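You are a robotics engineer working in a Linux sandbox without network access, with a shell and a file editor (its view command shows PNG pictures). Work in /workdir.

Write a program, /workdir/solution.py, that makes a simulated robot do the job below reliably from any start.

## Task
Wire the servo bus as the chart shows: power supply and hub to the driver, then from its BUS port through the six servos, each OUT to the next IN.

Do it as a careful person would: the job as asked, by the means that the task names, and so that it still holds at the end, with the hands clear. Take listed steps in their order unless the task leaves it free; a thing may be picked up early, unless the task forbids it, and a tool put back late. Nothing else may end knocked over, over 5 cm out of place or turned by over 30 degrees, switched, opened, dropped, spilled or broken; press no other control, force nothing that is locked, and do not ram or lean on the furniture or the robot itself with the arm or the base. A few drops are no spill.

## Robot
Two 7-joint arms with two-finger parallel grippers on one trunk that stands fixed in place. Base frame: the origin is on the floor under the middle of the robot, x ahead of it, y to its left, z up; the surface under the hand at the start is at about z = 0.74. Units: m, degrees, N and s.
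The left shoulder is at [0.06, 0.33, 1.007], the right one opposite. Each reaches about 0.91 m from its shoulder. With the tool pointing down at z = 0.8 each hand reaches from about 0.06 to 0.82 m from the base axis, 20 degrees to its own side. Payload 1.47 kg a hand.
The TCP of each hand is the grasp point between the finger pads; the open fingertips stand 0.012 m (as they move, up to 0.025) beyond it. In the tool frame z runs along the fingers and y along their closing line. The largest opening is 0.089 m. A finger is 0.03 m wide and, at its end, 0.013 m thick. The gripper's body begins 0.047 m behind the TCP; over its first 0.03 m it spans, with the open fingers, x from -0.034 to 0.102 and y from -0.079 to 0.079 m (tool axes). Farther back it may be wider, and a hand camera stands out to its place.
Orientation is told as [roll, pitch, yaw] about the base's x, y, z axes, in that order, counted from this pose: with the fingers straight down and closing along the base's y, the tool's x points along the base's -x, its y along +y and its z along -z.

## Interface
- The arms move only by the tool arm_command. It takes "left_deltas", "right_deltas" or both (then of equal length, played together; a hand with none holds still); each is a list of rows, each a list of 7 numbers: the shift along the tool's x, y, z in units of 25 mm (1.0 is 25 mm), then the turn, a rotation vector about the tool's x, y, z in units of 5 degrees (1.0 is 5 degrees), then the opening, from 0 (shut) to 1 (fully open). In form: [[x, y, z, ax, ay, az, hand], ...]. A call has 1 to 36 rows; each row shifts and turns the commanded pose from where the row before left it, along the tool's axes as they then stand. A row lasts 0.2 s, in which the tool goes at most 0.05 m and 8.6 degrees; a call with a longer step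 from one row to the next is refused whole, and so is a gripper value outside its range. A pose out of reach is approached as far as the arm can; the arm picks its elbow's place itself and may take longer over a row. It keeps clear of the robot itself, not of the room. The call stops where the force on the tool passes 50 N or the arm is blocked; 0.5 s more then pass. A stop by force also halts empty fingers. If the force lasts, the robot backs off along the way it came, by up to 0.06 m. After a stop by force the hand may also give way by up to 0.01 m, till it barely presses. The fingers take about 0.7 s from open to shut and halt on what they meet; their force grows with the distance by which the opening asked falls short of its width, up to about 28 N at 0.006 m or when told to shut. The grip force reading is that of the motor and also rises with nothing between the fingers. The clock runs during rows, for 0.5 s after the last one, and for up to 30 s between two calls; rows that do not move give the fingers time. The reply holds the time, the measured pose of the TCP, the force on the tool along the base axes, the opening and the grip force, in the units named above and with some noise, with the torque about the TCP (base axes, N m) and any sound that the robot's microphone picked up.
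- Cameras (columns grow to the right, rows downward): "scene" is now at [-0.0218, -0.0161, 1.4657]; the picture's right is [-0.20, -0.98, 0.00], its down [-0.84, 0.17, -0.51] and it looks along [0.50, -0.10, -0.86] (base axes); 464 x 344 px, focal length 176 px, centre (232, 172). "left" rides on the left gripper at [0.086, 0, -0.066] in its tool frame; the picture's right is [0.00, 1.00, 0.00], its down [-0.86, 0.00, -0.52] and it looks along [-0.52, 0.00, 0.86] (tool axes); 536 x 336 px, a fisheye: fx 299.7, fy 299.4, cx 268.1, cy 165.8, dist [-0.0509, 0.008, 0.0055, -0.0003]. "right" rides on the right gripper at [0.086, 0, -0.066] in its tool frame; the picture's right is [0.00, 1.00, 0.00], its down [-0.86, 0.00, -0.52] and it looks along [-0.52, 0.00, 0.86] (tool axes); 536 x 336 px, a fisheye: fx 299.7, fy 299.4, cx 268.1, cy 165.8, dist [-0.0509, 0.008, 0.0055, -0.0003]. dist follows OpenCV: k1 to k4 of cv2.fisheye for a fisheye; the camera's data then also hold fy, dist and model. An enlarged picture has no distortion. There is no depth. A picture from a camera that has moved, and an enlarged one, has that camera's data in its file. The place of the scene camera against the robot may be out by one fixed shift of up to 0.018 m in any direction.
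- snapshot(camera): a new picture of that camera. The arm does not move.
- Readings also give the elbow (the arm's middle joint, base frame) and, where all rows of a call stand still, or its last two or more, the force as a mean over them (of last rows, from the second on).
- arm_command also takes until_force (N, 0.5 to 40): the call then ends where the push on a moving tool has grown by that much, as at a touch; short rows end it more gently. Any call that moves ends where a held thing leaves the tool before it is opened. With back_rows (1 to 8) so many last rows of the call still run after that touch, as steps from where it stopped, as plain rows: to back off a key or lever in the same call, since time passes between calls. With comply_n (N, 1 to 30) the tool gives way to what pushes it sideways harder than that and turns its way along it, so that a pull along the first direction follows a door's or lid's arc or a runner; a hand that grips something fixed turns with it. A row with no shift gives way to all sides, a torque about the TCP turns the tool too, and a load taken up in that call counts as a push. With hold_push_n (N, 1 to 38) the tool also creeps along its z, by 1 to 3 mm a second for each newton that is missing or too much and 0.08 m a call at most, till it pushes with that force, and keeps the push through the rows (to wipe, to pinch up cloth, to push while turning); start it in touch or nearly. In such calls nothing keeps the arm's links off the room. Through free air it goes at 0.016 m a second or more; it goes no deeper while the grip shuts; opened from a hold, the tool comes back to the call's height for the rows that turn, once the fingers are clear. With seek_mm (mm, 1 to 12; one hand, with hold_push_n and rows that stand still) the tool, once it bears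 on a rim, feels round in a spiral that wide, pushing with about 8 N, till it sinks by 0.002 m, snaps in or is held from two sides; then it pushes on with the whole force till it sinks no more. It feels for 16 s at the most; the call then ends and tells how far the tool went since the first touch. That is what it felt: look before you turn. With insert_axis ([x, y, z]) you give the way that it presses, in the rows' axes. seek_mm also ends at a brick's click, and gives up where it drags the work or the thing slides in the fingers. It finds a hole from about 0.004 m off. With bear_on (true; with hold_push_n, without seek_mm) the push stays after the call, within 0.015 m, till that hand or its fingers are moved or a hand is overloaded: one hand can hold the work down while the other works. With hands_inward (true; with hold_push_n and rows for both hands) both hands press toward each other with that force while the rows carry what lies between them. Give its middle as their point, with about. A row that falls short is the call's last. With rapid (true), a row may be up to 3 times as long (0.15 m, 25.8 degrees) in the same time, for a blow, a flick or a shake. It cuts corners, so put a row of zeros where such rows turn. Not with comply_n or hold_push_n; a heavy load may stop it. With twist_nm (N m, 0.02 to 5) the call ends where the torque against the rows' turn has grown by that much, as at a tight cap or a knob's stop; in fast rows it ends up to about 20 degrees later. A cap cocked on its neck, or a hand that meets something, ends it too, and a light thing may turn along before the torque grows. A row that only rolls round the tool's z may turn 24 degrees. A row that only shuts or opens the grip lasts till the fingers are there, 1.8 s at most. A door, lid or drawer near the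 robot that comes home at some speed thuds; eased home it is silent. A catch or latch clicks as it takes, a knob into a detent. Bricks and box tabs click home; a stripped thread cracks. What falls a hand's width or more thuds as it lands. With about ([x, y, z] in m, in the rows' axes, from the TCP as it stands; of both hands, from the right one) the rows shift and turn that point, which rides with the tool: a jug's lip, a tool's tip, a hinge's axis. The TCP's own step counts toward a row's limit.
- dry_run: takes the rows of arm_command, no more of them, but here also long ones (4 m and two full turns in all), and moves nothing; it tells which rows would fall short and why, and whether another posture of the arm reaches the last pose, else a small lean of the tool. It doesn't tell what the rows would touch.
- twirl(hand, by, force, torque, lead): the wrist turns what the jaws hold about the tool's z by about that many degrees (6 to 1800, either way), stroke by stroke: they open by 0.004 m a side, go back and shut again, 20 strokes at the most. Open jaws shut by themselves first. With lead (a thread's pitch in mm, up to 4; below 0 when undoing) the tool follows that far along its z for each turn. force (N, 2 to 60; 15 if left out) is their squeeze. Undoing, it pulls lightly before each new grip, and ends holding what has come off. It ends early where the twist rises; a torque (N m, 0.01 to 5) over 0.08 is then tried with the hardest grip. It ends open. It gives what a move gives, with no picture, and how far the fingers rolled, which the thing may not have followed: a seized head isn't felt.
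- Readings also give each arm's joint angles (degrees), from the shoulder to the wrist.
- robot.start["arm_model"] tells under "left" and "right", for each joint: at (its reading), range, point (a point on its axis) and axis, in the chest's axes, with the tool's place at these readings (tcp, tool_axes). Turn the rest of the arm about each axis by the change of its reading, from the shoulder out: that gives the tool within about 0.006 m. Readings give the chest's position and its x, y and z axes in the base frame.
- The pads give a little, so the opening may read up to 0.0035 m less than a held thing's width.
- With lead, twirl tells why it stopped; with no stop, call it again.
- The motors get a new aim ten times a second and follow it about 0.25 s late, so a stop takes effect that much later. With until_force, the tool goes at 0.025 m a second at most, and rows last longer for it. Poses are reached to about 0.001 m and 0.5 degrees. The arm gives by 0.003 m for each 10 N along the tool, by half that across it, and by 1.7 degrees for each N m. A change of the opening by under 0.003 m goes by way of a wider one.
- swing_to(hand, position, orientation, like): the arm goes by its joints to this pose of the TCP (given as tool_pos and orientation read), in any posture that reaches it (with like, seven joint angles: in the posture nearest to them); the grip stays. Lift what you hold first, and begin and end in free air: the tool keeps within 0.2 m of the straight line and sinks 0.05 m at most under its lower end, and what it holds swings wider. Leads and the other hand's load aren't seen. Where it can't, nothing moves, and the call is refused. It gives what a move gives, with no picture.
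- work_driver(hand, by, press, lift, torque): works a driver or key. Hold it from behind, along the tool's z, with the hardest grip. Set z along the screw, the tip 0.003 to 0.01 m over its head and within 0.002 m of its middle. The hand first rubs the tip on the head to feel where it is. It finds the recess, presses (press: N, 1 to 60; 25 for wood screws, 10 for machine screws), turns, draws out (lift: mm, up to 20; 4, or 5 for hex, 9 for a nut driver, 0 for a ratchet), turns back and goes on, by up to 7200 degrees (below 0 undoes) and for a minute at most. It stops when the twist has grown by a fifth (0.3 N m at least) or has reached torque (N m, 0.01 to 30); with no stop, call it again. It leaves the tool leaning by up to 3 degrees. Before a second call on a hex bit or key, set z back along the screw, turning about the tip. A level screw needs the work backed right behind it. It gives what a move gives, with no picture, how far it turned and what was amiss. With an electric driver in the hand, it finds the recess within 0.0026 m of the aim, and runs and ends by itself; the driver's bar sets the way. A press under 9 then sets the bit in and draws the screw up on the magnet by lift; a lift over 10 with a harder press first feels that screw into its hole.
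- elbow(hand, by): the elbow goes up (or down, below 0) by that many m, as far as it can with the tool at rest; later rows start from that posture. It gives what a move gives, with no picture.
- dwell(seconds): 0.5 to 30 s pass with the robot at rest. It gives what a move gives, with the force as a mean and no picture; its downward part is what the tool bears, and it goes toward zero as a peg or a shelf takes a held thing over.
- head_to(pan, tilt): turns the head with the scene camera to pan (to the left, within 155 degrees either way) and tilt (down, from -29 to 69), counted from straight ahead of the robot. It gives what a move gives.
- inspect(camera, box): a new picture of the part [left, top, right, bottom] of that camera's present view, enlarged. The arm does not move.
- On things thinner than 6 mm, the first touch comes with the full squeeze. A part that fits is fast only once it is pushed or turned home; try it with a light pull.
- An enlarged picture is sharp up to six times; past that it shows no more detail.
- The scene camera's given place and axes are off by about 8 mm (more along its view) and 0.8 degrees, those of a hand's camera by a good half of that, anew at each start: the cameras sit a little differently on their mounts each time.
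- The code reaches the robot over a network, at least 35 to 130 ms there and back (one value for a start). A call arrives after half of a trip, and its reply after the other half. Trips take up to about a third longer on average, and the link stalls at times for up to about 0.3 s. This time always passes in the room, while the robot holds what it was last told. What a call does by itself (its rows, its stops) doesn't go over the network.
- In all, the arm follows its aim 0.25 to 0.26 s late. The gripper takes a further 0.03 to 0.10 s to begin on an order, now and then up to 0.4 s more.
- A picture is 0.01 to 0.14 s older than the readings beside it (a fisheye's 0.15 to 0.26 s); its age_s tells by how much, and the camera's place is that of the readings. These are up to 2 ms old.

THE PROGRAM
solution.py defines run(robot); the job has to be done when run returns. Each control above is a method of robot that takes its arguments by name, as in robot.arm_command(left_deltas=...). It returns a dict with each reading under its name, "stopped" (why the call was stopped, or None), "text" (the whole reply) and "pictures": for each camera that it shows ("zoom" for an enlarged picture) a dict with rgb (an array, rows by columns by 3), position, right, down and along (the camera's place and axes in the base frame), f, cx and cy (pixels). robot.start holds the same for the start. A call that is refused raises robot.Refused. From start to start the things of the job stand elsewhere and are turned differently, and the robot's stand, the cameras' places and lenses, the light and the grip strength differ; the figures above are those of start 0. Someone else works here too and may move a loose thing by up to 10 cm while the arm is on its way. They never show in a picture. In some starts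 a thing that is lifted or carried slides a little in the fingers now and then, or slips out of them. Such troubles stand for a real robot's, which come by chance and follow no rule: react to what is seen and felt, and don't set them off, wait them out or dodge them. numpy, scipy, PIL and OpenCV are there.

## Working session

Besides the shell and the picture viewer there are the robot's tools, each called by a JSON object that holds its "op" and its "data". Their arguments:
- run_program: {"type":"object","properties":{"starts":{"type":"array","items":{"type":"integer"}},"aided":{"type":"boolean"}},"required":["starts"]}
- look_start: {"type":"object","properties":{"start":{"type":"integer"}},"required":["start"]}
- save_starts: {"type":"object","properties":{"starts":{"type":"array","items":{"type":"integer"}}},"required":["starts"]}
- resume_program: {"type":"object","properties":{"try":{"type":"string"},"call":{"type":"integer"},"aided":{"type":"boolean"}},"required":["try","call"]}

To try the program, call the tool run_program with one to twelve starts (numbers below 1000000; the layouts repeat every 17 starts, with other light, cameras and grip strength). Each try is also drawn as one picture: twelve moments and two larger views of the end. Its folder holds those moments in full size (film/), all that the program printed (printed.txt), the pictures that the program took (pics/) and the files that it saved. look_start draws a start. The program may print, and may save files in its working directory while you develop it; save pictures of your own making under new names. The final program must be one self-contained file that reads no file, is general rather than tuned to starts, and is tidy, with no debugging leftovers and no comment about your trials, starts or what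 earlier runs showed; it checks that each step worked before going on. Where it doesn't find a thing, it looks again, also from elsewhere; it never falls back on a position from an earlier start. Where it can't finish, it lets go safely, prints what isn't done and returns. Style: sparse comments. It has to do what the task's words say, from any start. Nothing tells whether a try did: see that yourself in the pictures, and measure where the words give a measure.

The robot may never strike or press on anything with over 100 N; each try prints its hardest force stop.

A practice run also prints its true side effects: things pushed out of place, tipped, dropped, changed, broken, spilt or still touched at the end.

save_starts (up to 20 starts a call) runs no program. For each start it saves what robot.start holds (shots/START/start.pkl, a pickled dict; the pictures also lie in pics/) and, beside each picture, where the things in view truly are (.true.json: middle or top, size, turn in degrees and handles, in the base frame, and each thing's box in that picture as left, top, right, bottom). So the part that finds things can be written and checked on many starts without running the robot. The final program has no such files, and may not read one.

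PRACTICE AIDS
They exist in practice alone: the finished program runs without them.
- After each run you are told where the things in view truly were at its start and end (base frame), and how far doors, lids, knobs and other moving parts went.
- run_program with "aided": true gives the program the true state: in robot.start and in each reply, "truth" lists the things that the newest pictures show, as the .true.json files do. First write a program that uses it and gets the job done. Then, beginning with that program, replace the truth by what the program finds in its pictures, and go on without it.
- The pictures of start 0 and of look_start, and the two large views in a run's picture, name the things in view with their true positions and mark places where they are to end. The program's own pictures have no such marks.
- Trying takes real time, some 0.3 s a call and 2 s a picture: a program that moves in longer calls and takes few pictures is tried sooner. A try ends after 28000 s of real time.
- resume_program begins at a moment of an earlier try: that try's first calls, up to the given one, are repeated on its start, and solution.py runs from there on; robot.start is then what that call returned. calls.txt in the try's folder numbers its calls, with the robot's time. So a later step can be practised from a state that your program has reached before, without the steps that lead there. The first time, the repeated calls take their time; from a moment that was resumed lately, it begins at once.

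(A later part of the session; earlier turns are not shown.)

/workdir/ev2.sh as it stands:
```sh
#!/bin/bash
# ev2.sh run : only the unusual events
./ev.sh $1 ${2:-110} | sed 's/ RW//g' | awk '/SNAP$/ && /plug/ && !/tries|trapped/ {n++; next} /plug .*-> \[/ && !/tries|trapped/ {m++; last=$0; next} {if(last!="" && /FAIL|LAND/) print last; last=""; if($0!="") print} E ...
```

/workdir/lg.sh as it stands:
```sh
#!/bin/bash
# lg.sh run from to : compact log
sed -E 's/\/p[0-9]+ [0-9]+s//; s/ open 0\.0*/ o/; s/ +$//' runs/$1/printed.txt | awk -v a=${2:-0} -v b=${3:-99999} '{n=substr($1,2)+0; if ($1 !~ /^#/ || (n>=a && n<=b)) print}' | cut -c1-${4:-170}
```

```bash
cd /workdir; ./lg.sh 027_start151 284 330 190; ls runs/027_start151 | head -80; cat mont.py
```

```text
#285 left at [0.4215 0.1384 1.007] [-0.1 16 -0.3] off [-1.8 0.9 -0.2] F [-0.31 0.02 0.5] o89
#286 pair supply OUT 0 driver DC 0 cost 13.99 len 308 margin 16.01
#286 pair hub USB 0 [476.6 -20.4] -26 cost 3.619 len 300 margin 26.38
#286 pair [469.6 -1.398] -2 [470.6 49.6] -2 cost 3.908 len 212 margin 26.09
#286 === plug [476.6 -20.4 746.3] -26 -> driver USB trapped False tries 0
#288 left at [0.4711 -0.0161 0.8382] [0.3 0.2 -26.1] off [0.8 1.2 -2.1] F [0.35 -0.49 -0.35] o258
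#289 close [477.6 -18.6 746.3] -22 0.9119 fit [-0.2335 -0.1563 -0.4756] [-0.534 8.983 0.0916] 0.8523 covered 0 beside 294.5
#290 left at [0.4718 -0.0143 0.8314] [0.3 0.2 -22] off [1 1.8 -0.9] F [-0.2 -0.2 -0.8] o228
#291 left at [0.4708 -0.0181 0.784] [-0.2 0.1 -22] off [-0 -2 -0.1] F [0.4 -0.5 -0.5] o228
#292 left at [0.4705 -0.0169 0.7772] [-0.2 0.1 -22] off [-0.3 -0.8 7.1] F [0.4 -1 -0.3] o228 stopped in row 6 (left hand): the force on the tool changed by as much as was asked; the commande
#292 LAND 0.026
#293 left at [0.4947 -0.0261 0.7874] [0.4 -0.3 -22] off [-0.2 -0.3 0.2] F [0.6 -0.3 0] o228
#294 left at [0.4957 -0.026 0.7706] [0.4 -0.3 -22] off [0.8 -0.2 0.5] F [-0.16 -0.3 0.14] o228
#295 left at [0.4718 -0.0167 0.7698] [0.3 0.2 -22] off [1 -0.6 -0.5] F [0.05 0.1 0.06] o228
#296 shoved -13.13 0.3933
#296 FAIL take
#297 left at [0.4715 -0.0167 0.8506] [0.3 0.1 -22] off [0.4 -0.4 0.3] F [0.01 -0.1 -0.02] o228
#299 left at [0.4232 0.1382 1.008] [-0.1 16.1 -0.2] off [-0.1 0.7 1.2] F [-0.43 0.42 0.25] o89
#300 pair supply OUT 0 driver DC 0 cost 15.49 len 308 margin 14.51
#300 pair hub USB 0 [460.6 -9.398] -24 cost 3.806 len 296 margin 26.19
#300 pair [448.6 9.602] -4 [465.6 49.6] -10 cost 3.739 len 212 margin 26.26
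#300 === plug [460.6 -9.398 746.3] -24 -> driver USB trapped False tries 0
#302 left at [0.4539 -0.007 0.8389] [-0.3 0 -23.8] off [-0.3 -0.4 -1.4] F [0.24 -0.47 -0.24] o256
#303 close [461.2 -8.398 746.3] -24 0.8961 fit [-0.5331 0.1659 0.09781] [0.4205 12.62 1.294] 0.8436 covered 0 beside 242.3
#304 left at [0.4544 -0.0045 0.8322] [-0.3 -0.1 -22.8] off [0.2 1 -0.1] F [-0.4 -0.4 -0.9] o223
#305 left at [0.4547 -0.0046 0.7843] [0 0.1 -22.8] off [0.5 0.9 0.2] F [1.2 0.7 0.8] o223
#306 left at [0.4546 -0.0058 0.7769] [0.2 0.1 -22.8] off [0.4 -0.3 6.8] F [-0.3 0.1 -0.1] o225 stopped in row 6 (left hand): the force on the tool changed by as much as was asked; the comman
#306 LAND 0.026
#307 left at [0.4772 -0.0153 0.787] [-0.3 0 -22.3] off [-1 0.3 0.1] F [0.2 0.3 0.9] o224
#308 left at [0.4771 -0.0152 0.7702] [-0.3 0 -22.3] off [-1.1 0.4 0.1] F [0.22 -0.22 0] o224
#309 left at [0.4535 -0.0056 0.7701] [0 -0.1 -22.7] off [-0.7 -0.1 -0] F [-0.24 -0.04 -0.08] o224
#310 shoved 7.384 0.277
#310 FAIL take
#311 left at [0.4533 -0.005 0.8496] [0 -0.1 -22.7] off [-0.7 0.6 -0.7] F [0.06 0.18 0.36] o224
#313 left at [0.4224 0.1373 1.007] [-0.2 15.8 0] off [-0.9 -0.2 0.2] F [0 0.43 0.16] o882
#314 pair supply OUT 0 driver DC 0 cost 18.3 len 308 margin 11.7
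#314 pair hub USB 0 [440.6 2.602] -26 cost 3.863 len 296 margin 26.14
#314 pair [452.6 52.6] -20 [428.6 22.6] -8 cost 3.612 len 212 margin 26.39
#314 === plug [440.6 2.602 746.3] -26 -> driver USB trapped False tries 0
#316 left at [0.4347 0.0056 0.8406] [-0.1 0.1 -25.8] off [0.4 -0.1 0.3] F [0.23 -0.45 -0.43] o262
#317 close [441.6 3.202 746.3] -26 0.891 fit [-0.364 -0.05826 -0.2491] [0.4026 12.24 1.019] 0.8445 covered 0 beside 242.9
#318 left at [0.4352 0.0061 0.8323] [-0.1 0 -24.8] off [0.4 0 -0] F [0.1 -1.1 -0.5] o231
#319 left at [0.4345 0.0057 0.7843] [-0.1 0 -24.8] off [-0.3 -0.4 0.2] F [-0.7 -1 0.3] o231
#320 left at [0.4344 0.0057 0.777] [-0.1 0.1 -24.8] off [-0.4 -0.4 6.9] F [-0.4 0.5 0.8] o231 stopped in row 6 (left hand): the force on the tool changed by as much as was asked; the command
#320 LAND 0.026
#321 left at [0.4582 -0.0035 0.7868] [0 -0.4 -25.3] off [-0.2 1.4 -0.2] F [0.9 0 0.5] o231
#322 left at [0.4582 -0.0045 0.7698] [0 -0.4 -25.3] off [-0.2 0.4 -0.3] F [0.14 0 0.22] o231
#323 left at [0.4358 0.0066 0.7702] [-0.1 0.1 -24.9] off [1 0.5 0.2] F [0.21 -0.12 0.52] o231
#324 shoved -15.34 0.4245
#324 FAIL take
#325 left at [0.4353 0.0057 0.8498] [-0.1 0.1 -24.9] off [0.2 -0.5 -0.5] F [-0.02 0.15 0.25] o231
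#327 left at [0.4234 0.137 1.009] [0.3 15.9 0.1] off [0.1 -0.5 2.3] F [-0.28 0.39 -0.04] o89
#328 pair supply OUT 0 driver DC 0 cost 13.09 len 308 margin 16.91
#328 pair hub USB 0 [423.6 12.6] -30 cost 3.587 len 296 margin 26.41
#328 pair [437.6 56.6] -30 [411.6 34.6] -16 cost 3.668 len 212 margin 26.33
#328 === plug [423.6 12.6 746.3] -30 -> driver USB trapped False tries 0
#330 left at [0.4164 0.016 0.8411] [0 0.2 -29.9] off [-1.1 -0.1 0.8] F [0.09 -0.42 0.08] o256
  File "solution.py", line 1694, in run
    job.wire_all()
    ~~~~~~~~~~~~^^
  File "solution.py", line 1676, in wire_all
    self.wire(todo[0])
    ~~~~~~~~~^^^^^^^^^
  File "solution.py", line 1664, in wire
    raise Trouble(f"{link[0]} to {link[1]} could not be plugged in")
<run_path>.Trouble: hub USB to driver USB could not be plugged in

Interrupted: hub USB to driver USB could not be plugged in.
  File "solution.py", line 1694, in run
    job.wire_all()
    ~~~~~~~~~~~~^^
  File "solution.py", line 1676, in wire_all
    self.wire(todo[0])
    ~~~~~~~~~^^^^^^^^^
  File "solution.py", line 1664, in wire
    raise Trouble(f"{link[0]} to {link[1]} could not be plugged in")
<run_path>.Trouble: hub USB to driver USB could not be plugged in

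Interrupted: hub USB to driver USB could not be plugged in.
Not wired: hub USB to driver USB.
Not wired: driver BUS to servo 1 IN.
Not wired: servo 1 OUT to servo 2 IN.
Not wired: servo 2 OUT to servo 3 IN.
Not wired: servo 3 OUT to servo 4 IN.
Not wired: servo 4 OUT to servo 5 IN.
Not wired: servo 5 OUT to servo 6 IN.

calls.txt
d0052_board.jpg
d0055_fit.jpg
d0066_board.jpg
d0069_fit.jpg
d0081_board.jpg
d0084_fit.jpg
d0096_board.jpg
d0099_fit.jpg
d0106_fit.jpg
d0109_fit.jpg
d0116_board.jpg
d0119_fit.jpg
d0126_fit.jpg
d0134_board.jpg
d0139_fit.jpg
d0147_fit.jpg
d0157_board.jpg
d0160_fit.jpg
d0171_board.jpg
d0175_fit.jpg
d0189_board.jpg
d0194_fit.jpg
d0201_fit.jpg
d0204_fit.jpg
d0213_board.jpg
d0217_fit.jpg
d0224_fit.jpg
d0227_fit.jpg
d0235_board.jpg
d0246_board.jpg
d0249_fit.jpg
d0256_fit.jpg
d0258_fit.jpg
d0261_fit.jpg
d0264_fit.jpg
d0270_fit.jpg
d0276_fit.jpg
d0286_board.jpg
d0289_fit.jpg
d0296_fit.jpg
d0300_board.jpg
d0303_fit.jpg
d0310_fit.jpg
d0314_board.jpg
d0317_fit.jpg
d0324_fit.jpg
d0328_board.jpg
d0331_fit.jpg
d0338_fit.jpg
d0342_board.jpg
d0345_fit.jpg
d0352_fit.jpg
d0356_board.jpg
d0359_fit.jpg
d0366_fit.jpg
d0370_board.jpg
d0373_fit.jpg
d0380_fit.jpg
d0384_board.jpg
d0388_fit.jpg
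d0395_fit.jpg
d0400_board.jpg
d0404_fit.jpg
d0411_fit.jpg
d0416_board.jpg
d0421_fit.jpg
d0428_fit.jpg
d0434_board.jpg
d0439_fit.jpg
d0446_fit.jpg
d0452_board.jpg
d0457_fit.jpg
d0464_fit.jpg
d0470_board.jpg
d0475_fit.jpg
d0482_fit.jpg
d0488_board.jpg
d0493_fit.jpg
d0500_fit.jpg
import sys, cv2, numpy as np
def mont(files, out, cols=2, scale=1.0, rot=False):
    ims=[cv2.imread(f) if isinstance(f,str) else f for f in files]
    if rot: ims=[i[::-1,::-1].copy() for i in ims]
    ims=[cv2.resize(i,None,fx=scale,fy=scale,interpolation=cv2.INTER_CUBIC) for i in ims]
    h=max(i.shape[0] for i in ims); w=max(i.shape[1] for i in ims)
    rows=(len(ims)+cols-1)//cols
    M=np.zeros((rows*h,cols*w,3),np.uint8)
    for k,i in enumerate(ims):
        M[k//cols*h:k//cols*h+i.shape[0],k%cols*w:k%cols*w+i.shape[1]]=i
    cv2.imwrite(out,M)
if __name__=='__main__':
    mont(sys.argv[5:],sys.argv[1],int(sys.argv[2]),float(sys.argv[3]),int(sys.argv[4]))
```

```bash
cd /workdir; ./lg.sh 027_start151 724 830 190 | grep -v pair
```

```text
  File "solution.py", line 1694, in run
    job.wire_all()
    ~~~~~~~~~~~~^^
  File "solution.py", line 1676, in wire_all
    self.wire(todo[0])
    ~~~~~~~~~^^^^^^^^^
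  File "solution.py", line 1664, in wire
    raise Trouble(f"{link[0]} to {link[1]} could not be plugged in")
<run_path>.Trouble: hub USB to driver USB could not be plugged in

Interrupted: hub USB to driver USB could not be plugged in.
#725 left at [0.4235 0.1384 1.007] [-0.3 16 0] off [0.2 0.9 0.1] F [0.45 -0.59 0.05] o89
#726 === plug [395.6 404.6 746.3] -114 -> driver USB trapped False tries 0
#727 left at [0.3592 0.3996 1.101] [-0.2 0.1 9.9] off [-0.8 -0.4 0.9] F [0 0.71 0.25] o89
#728 rewound left -1 [-78.6 -49.2 38.8 122.6 28.5 98.3 123.7]
#730 left at [0.3991 0.4103 0.8397] [0.3 -0.1 -114.1] off [0.7 -0.7 -0.6] F [0.1 -0.04 0.09] o257
#731 close [394.6 398.4 746.3] -130 0.4973 fit [0.1908 -0.1889 0.5914] [-2.604 13.54 -6.771] 0.4913 covered 0.01258 beside 268.2
#731 FAIL take
#732 left at [0.3596 0.3998 1.102] [-0.2 -0.1 -10.1] off [-0.4 -0.2 1.8] F [-0.32 -0.34 0.15] o89
#733 rewound left 1 [37.8 -42.1 -32.6 123.7 -21.3 93.3 -158.7]
#735 left at [0.4239 0.1352 1.009] [-0.1 16.1 -0.3] off [0.6 -2.3 1.6] F [0.22 -0.43 0.08] o89
#736 === plug [395.6 405.6 746.3] -114 -> driver USB trapped False tries 1
#736 === plug [418.6 397.6 746.3] -150 -> [441.6 299.6 746.3] trapped False tries 0
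#737 left at [0.359 0.3996 1.098] [0 0.3 9.8] off [-1 -0.4 -2.1] F [-0.6 0.38 0.57] o89
#738 rewound left -1 [-78.9 -49.2 38.9 122.3 28.6 98.6 123.3]
#740 left at [0.4263 0.4 0.8386] [0.2 0.3 -150] off [1.7 -1.1 -1.7] F [0.47 -0.41 0.03] o257
#741 close [419.2 396.6 746.3] -150 0.8146 fit [-0.1046 -0.05807 -1.737] [-0.4602 -0.6896 -1.773] 0.8749 covered 0.1617 beside 173.7
#741 FAIL take
#742 left at [0.3604 0.4014 1.1] [0 0.1 -9.7] off [0.4 1.4 0.1] F [-0.06 -0.06 -0.02] o881
#743 rewound left 1 [37.9 -41.9 -32.7 123.5 -21.1 93.3 -159.1]
#745 left at [0.4232 0.1386 1.006] [0 16.3 0.2] off [-0.1 1.1 -1.2] F [0.16 -0.12 -0.17] o881
#746 === plug [394.6 404.6 746.3] -116 -> driver USB trapped False tries 1
#747 === tow [394.6 404.6 746.3] -116 at [423.2 418.6 746.3] -17.78 by [-13 -93]
#748 left at [0.4165 0.4224 0.8156] [0 0.2 -17.5] off [-0 1.7 0.3] F [0.2 0.18 -0.4] o161
#749 left at [0.4164 0.4229 0.777] [0 0.2 -17.5] off [-0.1 2.2 13.7] F [0.9 -0.3 0.3] o161 stopped in row 12 (left hand): the force on the tool changed by as much as was asked; the commanded
#750 left at [0.4157 0.4212 0.8502] [0.1 0.2 -17.5] off [-0.7 -1.7 -0.1] F [0.22 0.05 0.06] o161
#752 left at [0.422 0.1349 1.009] [0.1 15.6 -0.3] off [-1.3 -2.6 1.7] F [-0.09 -0.49 0.65] o888
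#753 === plug [393.6 401.6 746.3] -118 -> driver USB trapped False tries 2
#754 left at [0.358 0.3975 1.099] [0 0 9.9] off [-2 -2.5 -0.8] F [-0.05 0.64 -0.24] o888
#755 rewound left -1 [-79.1 -49.3 39 122.4 28.7 98.6 123.4]
#757 left at [0.3962 0.4073 0.8392] [0.2 0 -118] off [-0.6 -0.5 -1.1] F [0.01 -0.12 0] o257
#758 close [391.8 395 746.3] -134 0.5417 fit [-0.8921 -0.09495 0.7169] [10.22 9.89 -14.71] 0.8118 covered 0 beside 224.2
#759 left at [0.3965 0.398 0.832] [0.1 0 -148.3] off [-0.3 -0.6 -0.3] F [-0.5 0.1 0.3] o223
#760 left at [0.3981 0.3975 0.7841] [0.1 0 -148.3] off [1.3 -1.1 -0] F [0.4 -0.9 0.5] o223
#761 left at [0.3976 0.3981 0.7771] [0.2 0 -148.3] off [0.8 -0.5 7] F [0.1 -0.6 1.5] o223 stopped in row 6 (left hand): the force on the tool changed by as much as was asked; the commanded p
#761 LAND 0.026
#762 left at [0.374 0.3849 0.7872] [0.1 0 -148.3] off [-0.7 -0 0.1] F [-0.4 0.2 -0.2] o223
#763 left at [0.3745 0.3846 0.7701] [0.1 0 -148.3] off [-0.2 -0.3 -0] F [0.45 -0.29 0.16] o223
#764 left at [0.397 0.3978 0.7702] [0.1 0 -148.3] off [0.2 -0.8 0.1] F [-0.09 -0.03 0.21] o223
#765 shoved -8.332 0.3606
#765 FAIL take
#766 left at [0.3964 0.3988 0.85] [0.1 0 -148.3] off [-0.5 0.5 -0.3] F [0.03 -0.15 0.22] o223
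#767 left at [0.3619 0.3996 1.099] [-0.1 0 -10.1] off [1.9 -0.4 -0.6] F [-0.09 -0.41 0.23] o885
#768 rewound left 1 [37.6 -41.9 -32.3 123.6 -21.2 93.3 -158.7]
#770 left at [0.4218 0.1364 1.008] [-0.1 16.1 -0.2] off [-1.5 -1.1 0.8] F [0.25 -0.62 -0.18] o885
#771 === plug [405.6 411.6 746.3] -72 -> driver USB trapped False tries 0
#772 left at [0.361 0.4007 1.101] [-0.2 0 9.7] off [1 0.7 1.1] F [-0.25 0.29 0.45] o885
#773 rewound left -1 [-78.4 -49.2 38.6 122.7 28.5 98.1 123.5]
#775 left at [0.4035 0.4175 0.8421] [-0.1 0 -71.8] off [0.1 -0.8 1.8] F [0.47 -0.12 -0.29] o255
#776 close [405.8 405.4 746.3] -88 0.4057 fit [0.9503 0.4348 0.07744] [-6.621 -1.934 0.2074] 0.3047 covered 0.2489 beside 241.7
#776 FAIL take
#777 left at [0.3611 0.3987 1.1] [0 0 -9.9] off [1.1 -1.3 0] F [-0.04 -0.14 0.37] o886
#778 rewound left 1 [38 -42 -32.6 123.4 -21.2 93.5 -158.8]
#780 left at [0.4215 0.138 1.008] [-0.3 15.9 0.3] off [-1.8 0.5 0.5] F [-0.07 -0.46 0.2] o886
#781 === plug [405.6 411.6 746.3] -72 -> driver USB trapped False tries 1
#782 left at [0.3619 0.4005 1.099] [-0.2 0.1 9.8] off [1.9 0.5 -0.8] F [-0.08 0.49 0.26] o886
#783 rewound left -1 [-78.4 -49 38.7 122.5 28.6 98.3 123.9]
#784 === tow [405.6 411.6 746.3] -72 at [398.1 434.4 746.3] -72 by [-12 -100]
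#785 left at [0.3956 0.4423 0.8161] [0.2 0.3 -72.3] off [-0.4 1.2 0.8] F [0.44 -0.29 -0.27] o16
#786 left at [0.3963 0.4428 0.7652] [0.1 0.2 -72.3] off [0.3 1.7 1.9] F [-0.1 0.8 1.4] o16 stopped in row 15 (left hand): the force on the tool changed by as much as was asked; the commanded
#787 left grip 0 -> 0 21.7 F [-0.19 -0.16 0.37]
#788 left grip 14 -> 14.1 0.1 F [-0.11 -0.11 0.04]
#789 left at [0.3964 0.4421 0.8496] [0.2 0.2 -72.3] off [0.1 -0.7 -0.7] F [-0.07 -0.18 0.18] o141
#790 left at [0.36 0.3996 1.099] [0.1 0.3 -9.8] off [0 -0.4 -0.6] F [-0.28 -0.06 0.3] o888
#791 rewound left 1 [38.3 -42.1 -32.9 123.4 -21.3 93.4 -158.8]
#793 left at [0.4227 0.1385 1.003] [0.2 16.2 0.1] off [-0.6 1 -3.6] F [0.12 -0.38 -0.09] o888
#794 === plug [405.6 411.6 746.3] -72 -> driver USB trapped False tries 2
#795 left at [0.3589 0.4005 1.1] [0.3 0 10.2] off [-1.1 0.5 0.3] F [0.12 0.54 0.29] o888
#796 rewound left -1 [-78.5 -49.3 38.6 122.7 28.6 98.2 123.7]
#798 left at [0.4032 0.4171 0.8393] [-0.2 -0.1 -72] off [-0.2 -1.2 -1] F [0.29 0.31 -0.43] o258
#799 close [405.8 405.4 746.3] -88 0.4073 fit [1.042 0.3935 0.06848] [-5.024 -3.146 -0.6236] 0.3132 covered 0.2516 beside 244.2
#799 FAIL take
#800 left at [0.361 0.4003 1.099] [-0.3 0.2 -10] off [1 0.3 -0.7] F [-0.23 -0.21 -0.09] o887
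#801 rewound left 1 [37.3 -41.8 -32.3 123.5 -20.7 93.3 -159.3]
#803 left at [0.4233 0.1376 1.005] [0.3 16.2 0.1] off [-0 0.1 -2] F [0.1 -0.59 -0.03] o887
#804 === plug [405.6 410.6 746.3] -72 -> driver USB trapped False tries 3
#805 left at [0.3595 0.4007 1.099] [0 -0.1 9.9] off [-0.5 0.7 -0.9] F [-0.37 0.31 -0.08] o887
#806 rewound left -1 [-78.6 -49.2 38.8 122.5 28.5 98.4 123.9]
#807 === tow [405.6 410.6 746.3] -72 at [394.4 444.8 746.3] -72 by [-12 -123]
#808 left at [0.3946 0.4499 0.8143] [-0.1 -0.2 -72.1] off [2.3 -1.6 -1] F [0.24 0.14 -0.63] o163
#809 left at [0.3931 0.4513 0.7653] [0 -0.2 -72] off [0.8 -0.2 2] F [-0.4 0.9 0.4] o163 stopped in row 14 (left hand): the force on the tool changed by as much as was asked; the commanded po
#810 left grip 0 -> 0.2 20.2 F [0.01 -0.2 0.27]
#811 left grip 14 -> 14.1 0.1 F [0.14 -0.18 -0.03]
#812 left at [0.3926 0.4518 0.8505] [0 -0.2 -72.1] off [-0.5 0.5 0.2] F [-0.27 -0.16 -0.25] o141
#813 left at [0.3588 0.3998 1.099] [0.1 -0.2 -9.8] off [-1.2 -0.2 -1.4] F [-0.43 -0.29 0.52] o888
#814 rewound left 1 [37.5 -41.7 -32.5 123.4 -20.8 93.3 -159.3]
#816 left at [0.4229 0.1385 1.008] [0.1 15.9 -0.1] off [-0.4 1 1.1] F [0.25 -0.46 0.28] o888
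#817 === plug [405.6 410.6 746.3] -72 -> driver USB trapped False tries 4
#818 left at [0.3578 0.4001 1.098] [0.2 -0.2 10.2] off [-2.2 0.1 -1.7] F [-0.22 0.53 0.36] o888
#819 rewound left -1 [-78.4 -49.2 38.7 122.5 28.4 98.3 123.8]
#821 left at [0.4045 0.4147 0.8391] [-0.1 -0.1 -72] off [1.1 -2.6 -1.2] F [0.38 0.6 -0.42] o255
#822 close [406.2 405.6 746.3] -88 0.4043 fit [0.9481 0.3978 0.2082] [-7.311 -2.447 -0.8194] 0.3117 covered 0.2507 beside 243.6
#822 FAIL take
#823 left at [0.3595 0.4017 1.099] [-0.3 0 -10.2] off [-0.5 1.7 -1] F [-0.45 -0.56 0.5] o883
#824 rewound left 1 [38.3 -42.1 -33 123.3 -21.2 93.5 -158.7]
#826 left at [0.4234 0.1387 1.005] [0.3 15.9 0] off [0.1 1.2 -2.4] F [0.17 -0.34 -0.1] o882
#827 === plug [405.6 411.6 746.3] -72 -> driver USB trapped False tries 5
#828 left at [0.3618 0.3976 1.1] [0.1 0.1 9.9] off [1.8 -2.4 0.4] F [0.1 0.61 0.12] o882
#829 rewound left -1 [-78.3 -49.1 38.6 122.6 28.5 98.2 123.5]
#830 === tow [405.6 411.6 746.3] -72 at [392 453.4 746.3] -72 by [-12 -124]
  File "solution.py", line 1694, in run
    job.wire_all()
    ~~~~~~~~~~~~^^
  File "solution.py", line 1676, in wire_all
    self.wire(todo[0])
    ~~~~~~~~~^^^^^^^^^
  File "solution.py", line 1664, in wire
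    raise Trouble(f"{link[0]} to {link[1]} could not be plugged in")
<run_path>.Trouble: hub USB to driver USB could not be plugged in

Interrupted: hub USB to driver USB could not be plugged in.
Not wired: hub USB to driver USB.
Not wired: driver BUS to servo 1 IN.
Not wired: servo 1 OUT to servo 2 IN.
Not wired: servo 2 OUT to servo 3 IN.
Not wired: servo 3 OUT to servo 4 IN.
Not wired: servo 4 OUT to servo 5 IN.
Not wired: servo 5 OUT to servo 6 IN.
```

```bash
cd /workdir; R=runs/027_start151; python3 mont.py tmp/m.jpg 3 1.0 0 $R/d0289_fit.jpg $R/d0296_fit.jpg $R/d0303_fit.jpg $R/d0310_fit.jpg $R/d0317_fit.jpg $R/d0324_fit.jpg; python3 -c "
import cv2; print(cv2.imread('tmp/m.jpg').shape)"; cat src/dev.py
```

```text
(1072, 1608, 3)


import pickle as _pickle, time as _time, traceback as _tb
_T0 = [_time.time()]
_ROB = [None]
_CAP = 1500
class _Cap(BaseException): pass
def note(*a):
    def f(x):
        if isinstance(x, (float, np.floating)): return f"{x:.4g}"
        if isinstance(x, (np.ndarray, list, tuple)): return "[" + " ".join(f(y) for y in x) + "]"
        return str(x)
    r = _ROB[0]
    print(f"#{r.n if r else 0}/p{r.np if r else 0} {_time.time() - _T0[0]:.0f}s", *[f(x) for x in a], flush=True)
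def draw_board(B,plugs,scale=1):
    im=np.ascontiguousarray(B.rgb[...,::-1]).copy(); im[~B.seen]//=3
    im=cv2.resize(im,None,fx=scale,fy=scale,interpolation=cv2.INTER_CUBIC)
    P=lambda xy:((B.cells(xy)[...,::-1]+0.5)*scale*16).astype(np.int32)
    for p in plugs:
        pts=np.array([[.011,.0065,0],[.02,0,0],[.011,-.0065,0],[-.011,-.0065,0],[-.011,.0065,0]])
        cv2.polylines(im,[P(B.flatten(p.p+pts@p.R.T))],True,(0,255,0) if p.mate else (255,0,255),1,cv2.LINE_AA,4)
        if p.path is not None and (p.side>0 or not p.mate): [cv2.circle(im,tuple(int(c) for c in q),10,(255,255,0),-1,cv2.LINE_AA,4) for q in P(p.path)[::2]]
    im=im[::-1,::-1].copy()
    for p in plugs:
        u,v=np.array(im.shape[1::-1])-P(B.flatten(p.p))//16
        cv2.putText(im,f"{p.score*100:.0f}",(int(u)+8,int(v)),0,0.35,(0,0,0),1,cv2.LINE_AA)
    return im
def draw_fit(pic,plug,im=None,col=(0,255,0)):
    im=np.ascontiguousarray(pic.rgb[...,::-1]).copy() if im is None else im
    pts,n,_=plug.outline(pic); uv=pic.project(plug.p+pts@plug.R.T)
    for (u,v),k in zip(uv,n): cv2.circle(im,(int(u*16),int(v*16)),20,col,-1,cv2.LINE_AA,4)
    return im
def _save(tag, im):
    r = _ROB[0]; cv2.imwrite(f"d{r.n if r else 0:04d}_{tag}.jpg", im, [cv2.IMWRITE_JPEG_QUALITY, 90])
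def debug_board(view):
    im = draw_board(view.board, list(view.fixed.values()) + view.loose)
    im[(abs(view.wired - 0.008) < 0.0005)[::-1, ::-1]] = (0, 200, 255)
    _save("board", im)
_FITS = []
def debug_fit(picture, plug, name=""):
    _FITS.append((_ROB[0].n if _ROB[0] else 0, picture.position, picture.axes, plug.kind, plug.p, plug.R, plug.score, name))
    _save(name.replace(" ", "") + ("seat" if name else "fit"), draw_fit(picture, plug)[::-1, ::-1])
class _Recorder:
    def __init__(self, robot):
        self._r, self.start, self.Refused, self.log, self.n, self.np = robot, robot.start, robot.Refused, [], 0, 0
        self.log.append(("start", {}, robot.start))
    def __getattr__(self, name):
        def call(**kw):
            try:
                r = getattr(self._r, name)(**kw)
            except self.Refused as e:
                self.log.append((name, kw, {"refused": str(e)})); note("REFUSED", name, str(e)); raise
            self.n += 1
            if self.n > _CAP: raise _Cap()
            s = dict(r); s["pictures"] = {}
            for c, p in r["pictures"].items():
                self.np += 1
                s["pictures"][c] = dict(p, rgb=cv2.imencode(".png", p["rgb"])[1])
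            self.log.append((name, kw, s))
            return r
        return call
_run = run
def run(robot):
    rec = _Recorder(robot); _ROB[0] = rec; _T0[0] = _time.time()
    try:
        _run(rec)
    except BaseException:
        print("CRASH"); print(_tb.format_exc())
    finally:
        _pickle.dump(rec.log, open("log.pkl", "wb"))
        _pickle.dump(_FITS, open("fits.pkl", "wb"))
        print(" " * 3000)
```

View /workdir/tmp/m.jpg

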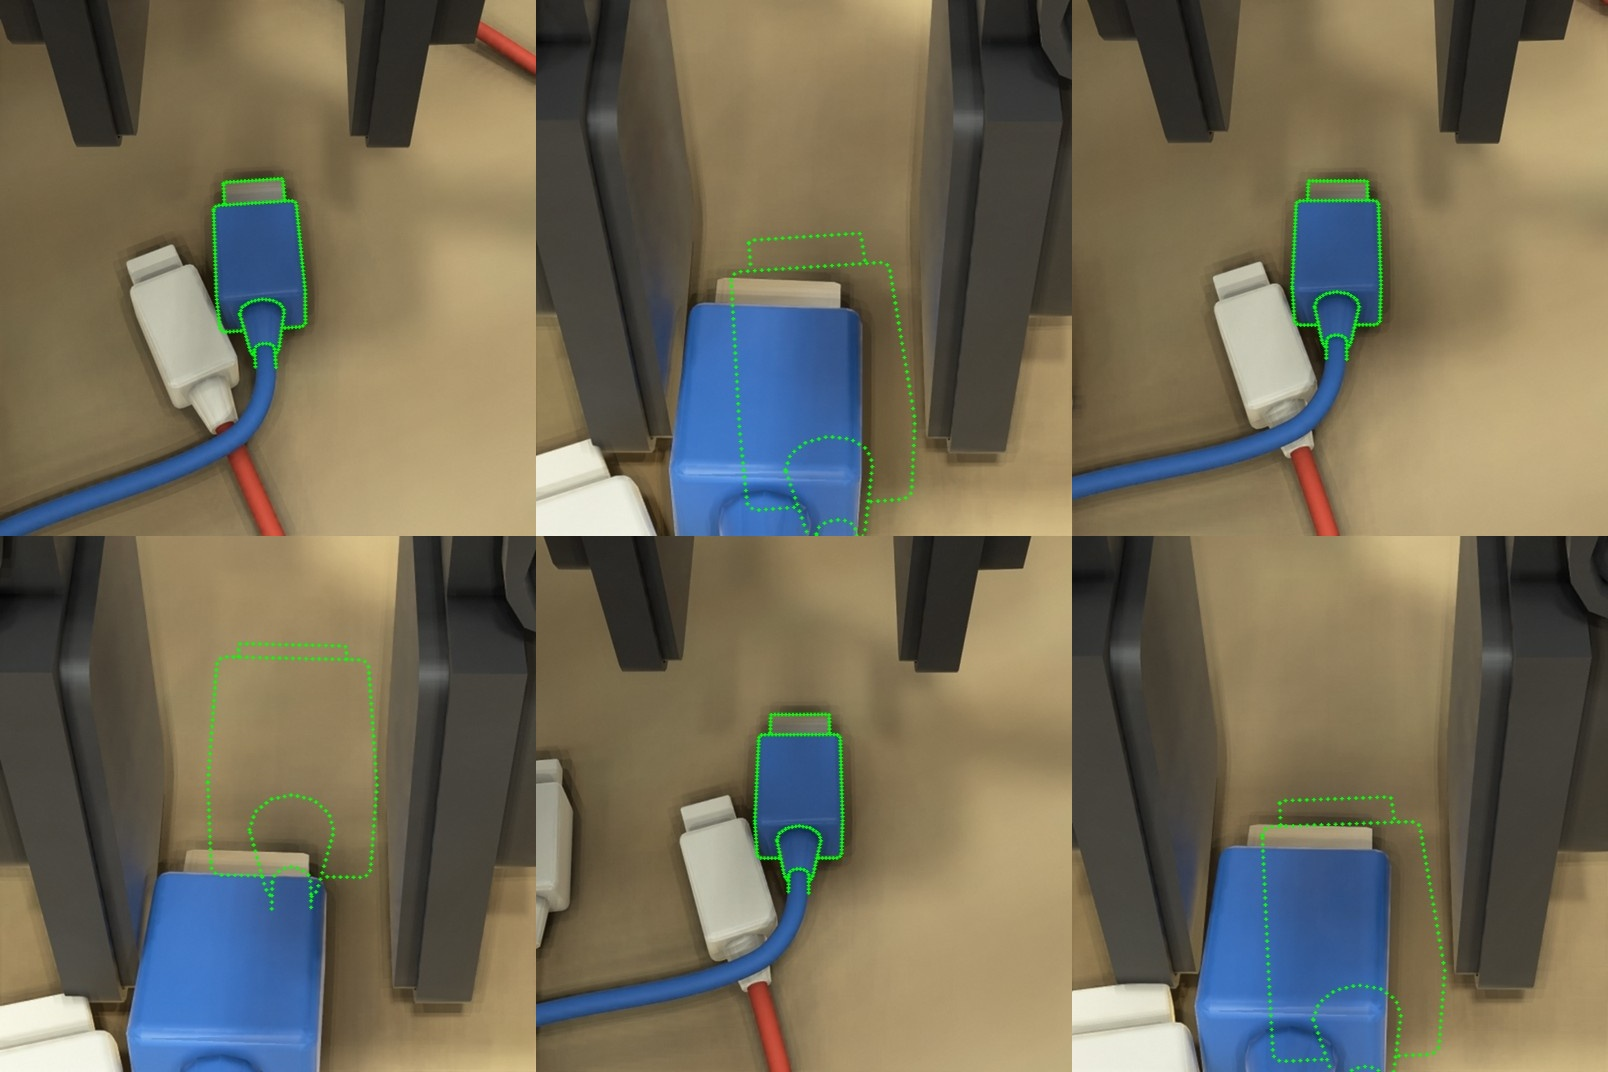

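```bash
cd /workdir; cat src/z_cross.py cr.sh build.sh sub.py rp.py | head -120; ./ev2.sh 027_start139 | head -70
```

```text
def run(robot):
    job = Job(robot); job.find_rail(); rail, bench = job.rail, job.bench
    rng = np.random.default_rng(int(abs(rail.origin[0] * 1e7)) % 100000)
    link = LINKS[-1]; at = np.r_[rail.origin[0] - 0.1, bench.middle(link), 0]
    def look():
        nonlocal at
        for dy in (0, 0.08, -0.08):
            view = job.survey(link, max(at[1] + dy, bench.middle(link) - 0.1))
            leads = [(p, p.mate) for p in view.loose if p.kind == "servo" and p.mate and p.side > 0]
            if leads:
                lead = min(leads, key=lambda l: np.linalg.norm((l[0].p + l[1].p)[:2] / 2 - at[:2])); at = (lead[0].p + lead[1].p) / 2
                return view, lead
        raise Trouble("lost")
    def put(view, plug, xy, yaw=0):
        job.bring(view, plug, Plug("servo", np.r_[xy, plug.p[2]], euler(0, 0, yaw)))
    try:
        for cycle in range(3):
            view, lead = look()
            k = int(rng.integers(2)); a, b = lead[k], lead[1 - k]
            note("=== INJECT cross", cycle)
            put(view, a, np.r_[min(b.p[0], rail.origin[0] - 0.08) - rng.uniform(0, 0.02), b.p[1] - a.side * 0.035])
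            view, lead = look(); note("=== state crossed", lead[0].crossed, np.linalg.norm(lead[0].p - lead[1].p) * 1000)
            if lead[0].crossed:
                b = lead[1 - k]
                note("=== INJECT drag")
                x = rail.origin[0] - rng.uniform(0.075, 0.1)
                y = bench.middle(link) - (0.09 if at[1] > bench.middle(link) - 0.05 else 0.0)
                put(view, b, np.r_[x, y]); at = np.r_[x, y, 0]
            job.uncrossings = int(rng.integers(2))
            for n in range(7):
                view, lead = look(); note("=== state crossed", lead[0].crossed, np.linalg.norm(lead[0].p - lead[1].p) * 1000)
                if not lead[0].crossed: break
                job.uncross(view, lead)
            note("=== RESULT", n, lead[0].crossed)
    finally:
        job.finish()
for d in runs/$1_*; do echo "--- $d"; grep -E "===|FAIL|LAND|shoved|CRASH|Trouble|Error|EASE|HOOK|heard|passed" $d/printed.txt | sed -E 's/\/p[0-9]+ [0-9]+s//; s/([0-9]{2,})\.[0-9]+/\1/g; s/(\.[0-9]{3})[0-9]+/\1/g; s/ 74[0-9]\]/]/g; s/=== //; s/ trapped False//; s/ tries 0//; s/state crossed/X/; s/^#[0-9]+ (X|plug|LAND|shoved|FAIL|RESULT)/ \1/; s/ plug .*//' | awk '/^#[0-9]+ INJECT cross/{printf "\n"} /./{printf "%s;",$0}'; echo; done
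#!/bin/bash
# usage: build.sh parts...   (dev build)
cd /workdir; cat "$@" src/dev.py > solution.py; python3 -c "import ast;ast.parse(open('solution.py').read())"
def sub(f,a,b):
    f='/workdir/src/'+f+'.py'; s=open(f).read(); assert s.count(a)==1,(f,a,s.count(a)); open(f,'w').write(s.replace(a,b))
"""offline helpers: load logs, source"""
import pickle, cv2, numpy as np, sys
def load(run):
    log = pickle.load(open(f"/workdir/runs/{run}/log.pkl","rb"))
    for n,kw,r in log[1:]:
        for c,p in r.get("pictures",{}).items():
            p["rgb"]=cv2.imdecode(p["rgb"],cv2.IMREAD_COLOR)
    return log
def source(*parts, quiet=False):
    g={"__name__":"sol"}
    src="".join(open(f"/workdir/src/{p}.py").read() for p in parts)
    open("/workdir/tmp/_sol.py","w").write(src)
    exec(compile(src,"/workdir/tmp/_sol.py","exec"),g)
    def f(x):
        if isinstance(x,(float,np.floating)): return f"{x:.4g}"
        if isinstance(x,(np.ndarray,list,tuple)): return "["+" ".join(f(y) for y in x)+"]"
        return str(x)
    g["note"]=(lambda *a:None) if quiet else (lambda *a:print(*[f(x) for x in a]))
    class NS:
        def __getattr__(s,k): return g[k]
        def __setattr__(s,k,v): g[k]=v
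    return NS()
class Replay:
    class Refused(Exception): pass
    def __init__(s,log): s.log=log; s.start=log[0][2]; s.i=0
    def __getattr__(s,name):
        def call(**kw):
            s.i+=1; n,k,r=s.log[s.i]
            assert n==name,(s.i,n,name)
            if "refused" in r: raise s.Refused(r["refused"])
            return r
        return call
#153 plug [458 34] -64 -> [369 129]
#161 LAND -0.0
#163 LAND -0.0
#181 plug [428 57] 10 -> [369 45] trapped True
#182 tow [428 57] 10 at [401 52] 12 by [-47 0]
#205 plug [463 -38] -56 -> driver USB
#215 LAND -0.0
#217 LAND 0.0
#219 LAND -0.0
#221 FAIL take
#226 plug [463 -37] -56 -> driver USB tries 1
#226 plug [443 -51] -12 -> [429 -62]
#233 LAND -0.0
#248 plug [469 -35] -52 -> driver USB tries 1
#248 plug [467 -11] -18 -> [417 -14]
#254 LAND -0.0
#258 FAIL take
#262 plug [489 -42] -58 -> driver USB
#269 LAND 0.0
#273 FAIL take
#278 plug [479 -27] -54 -> driver USB
#285 LAND 0.0
#289 FAIL take
#294 plug [470 -17] -52 -> driver USB
#301 LAND 0.0 SNAP
plain snaps 15 plain moves 10
```

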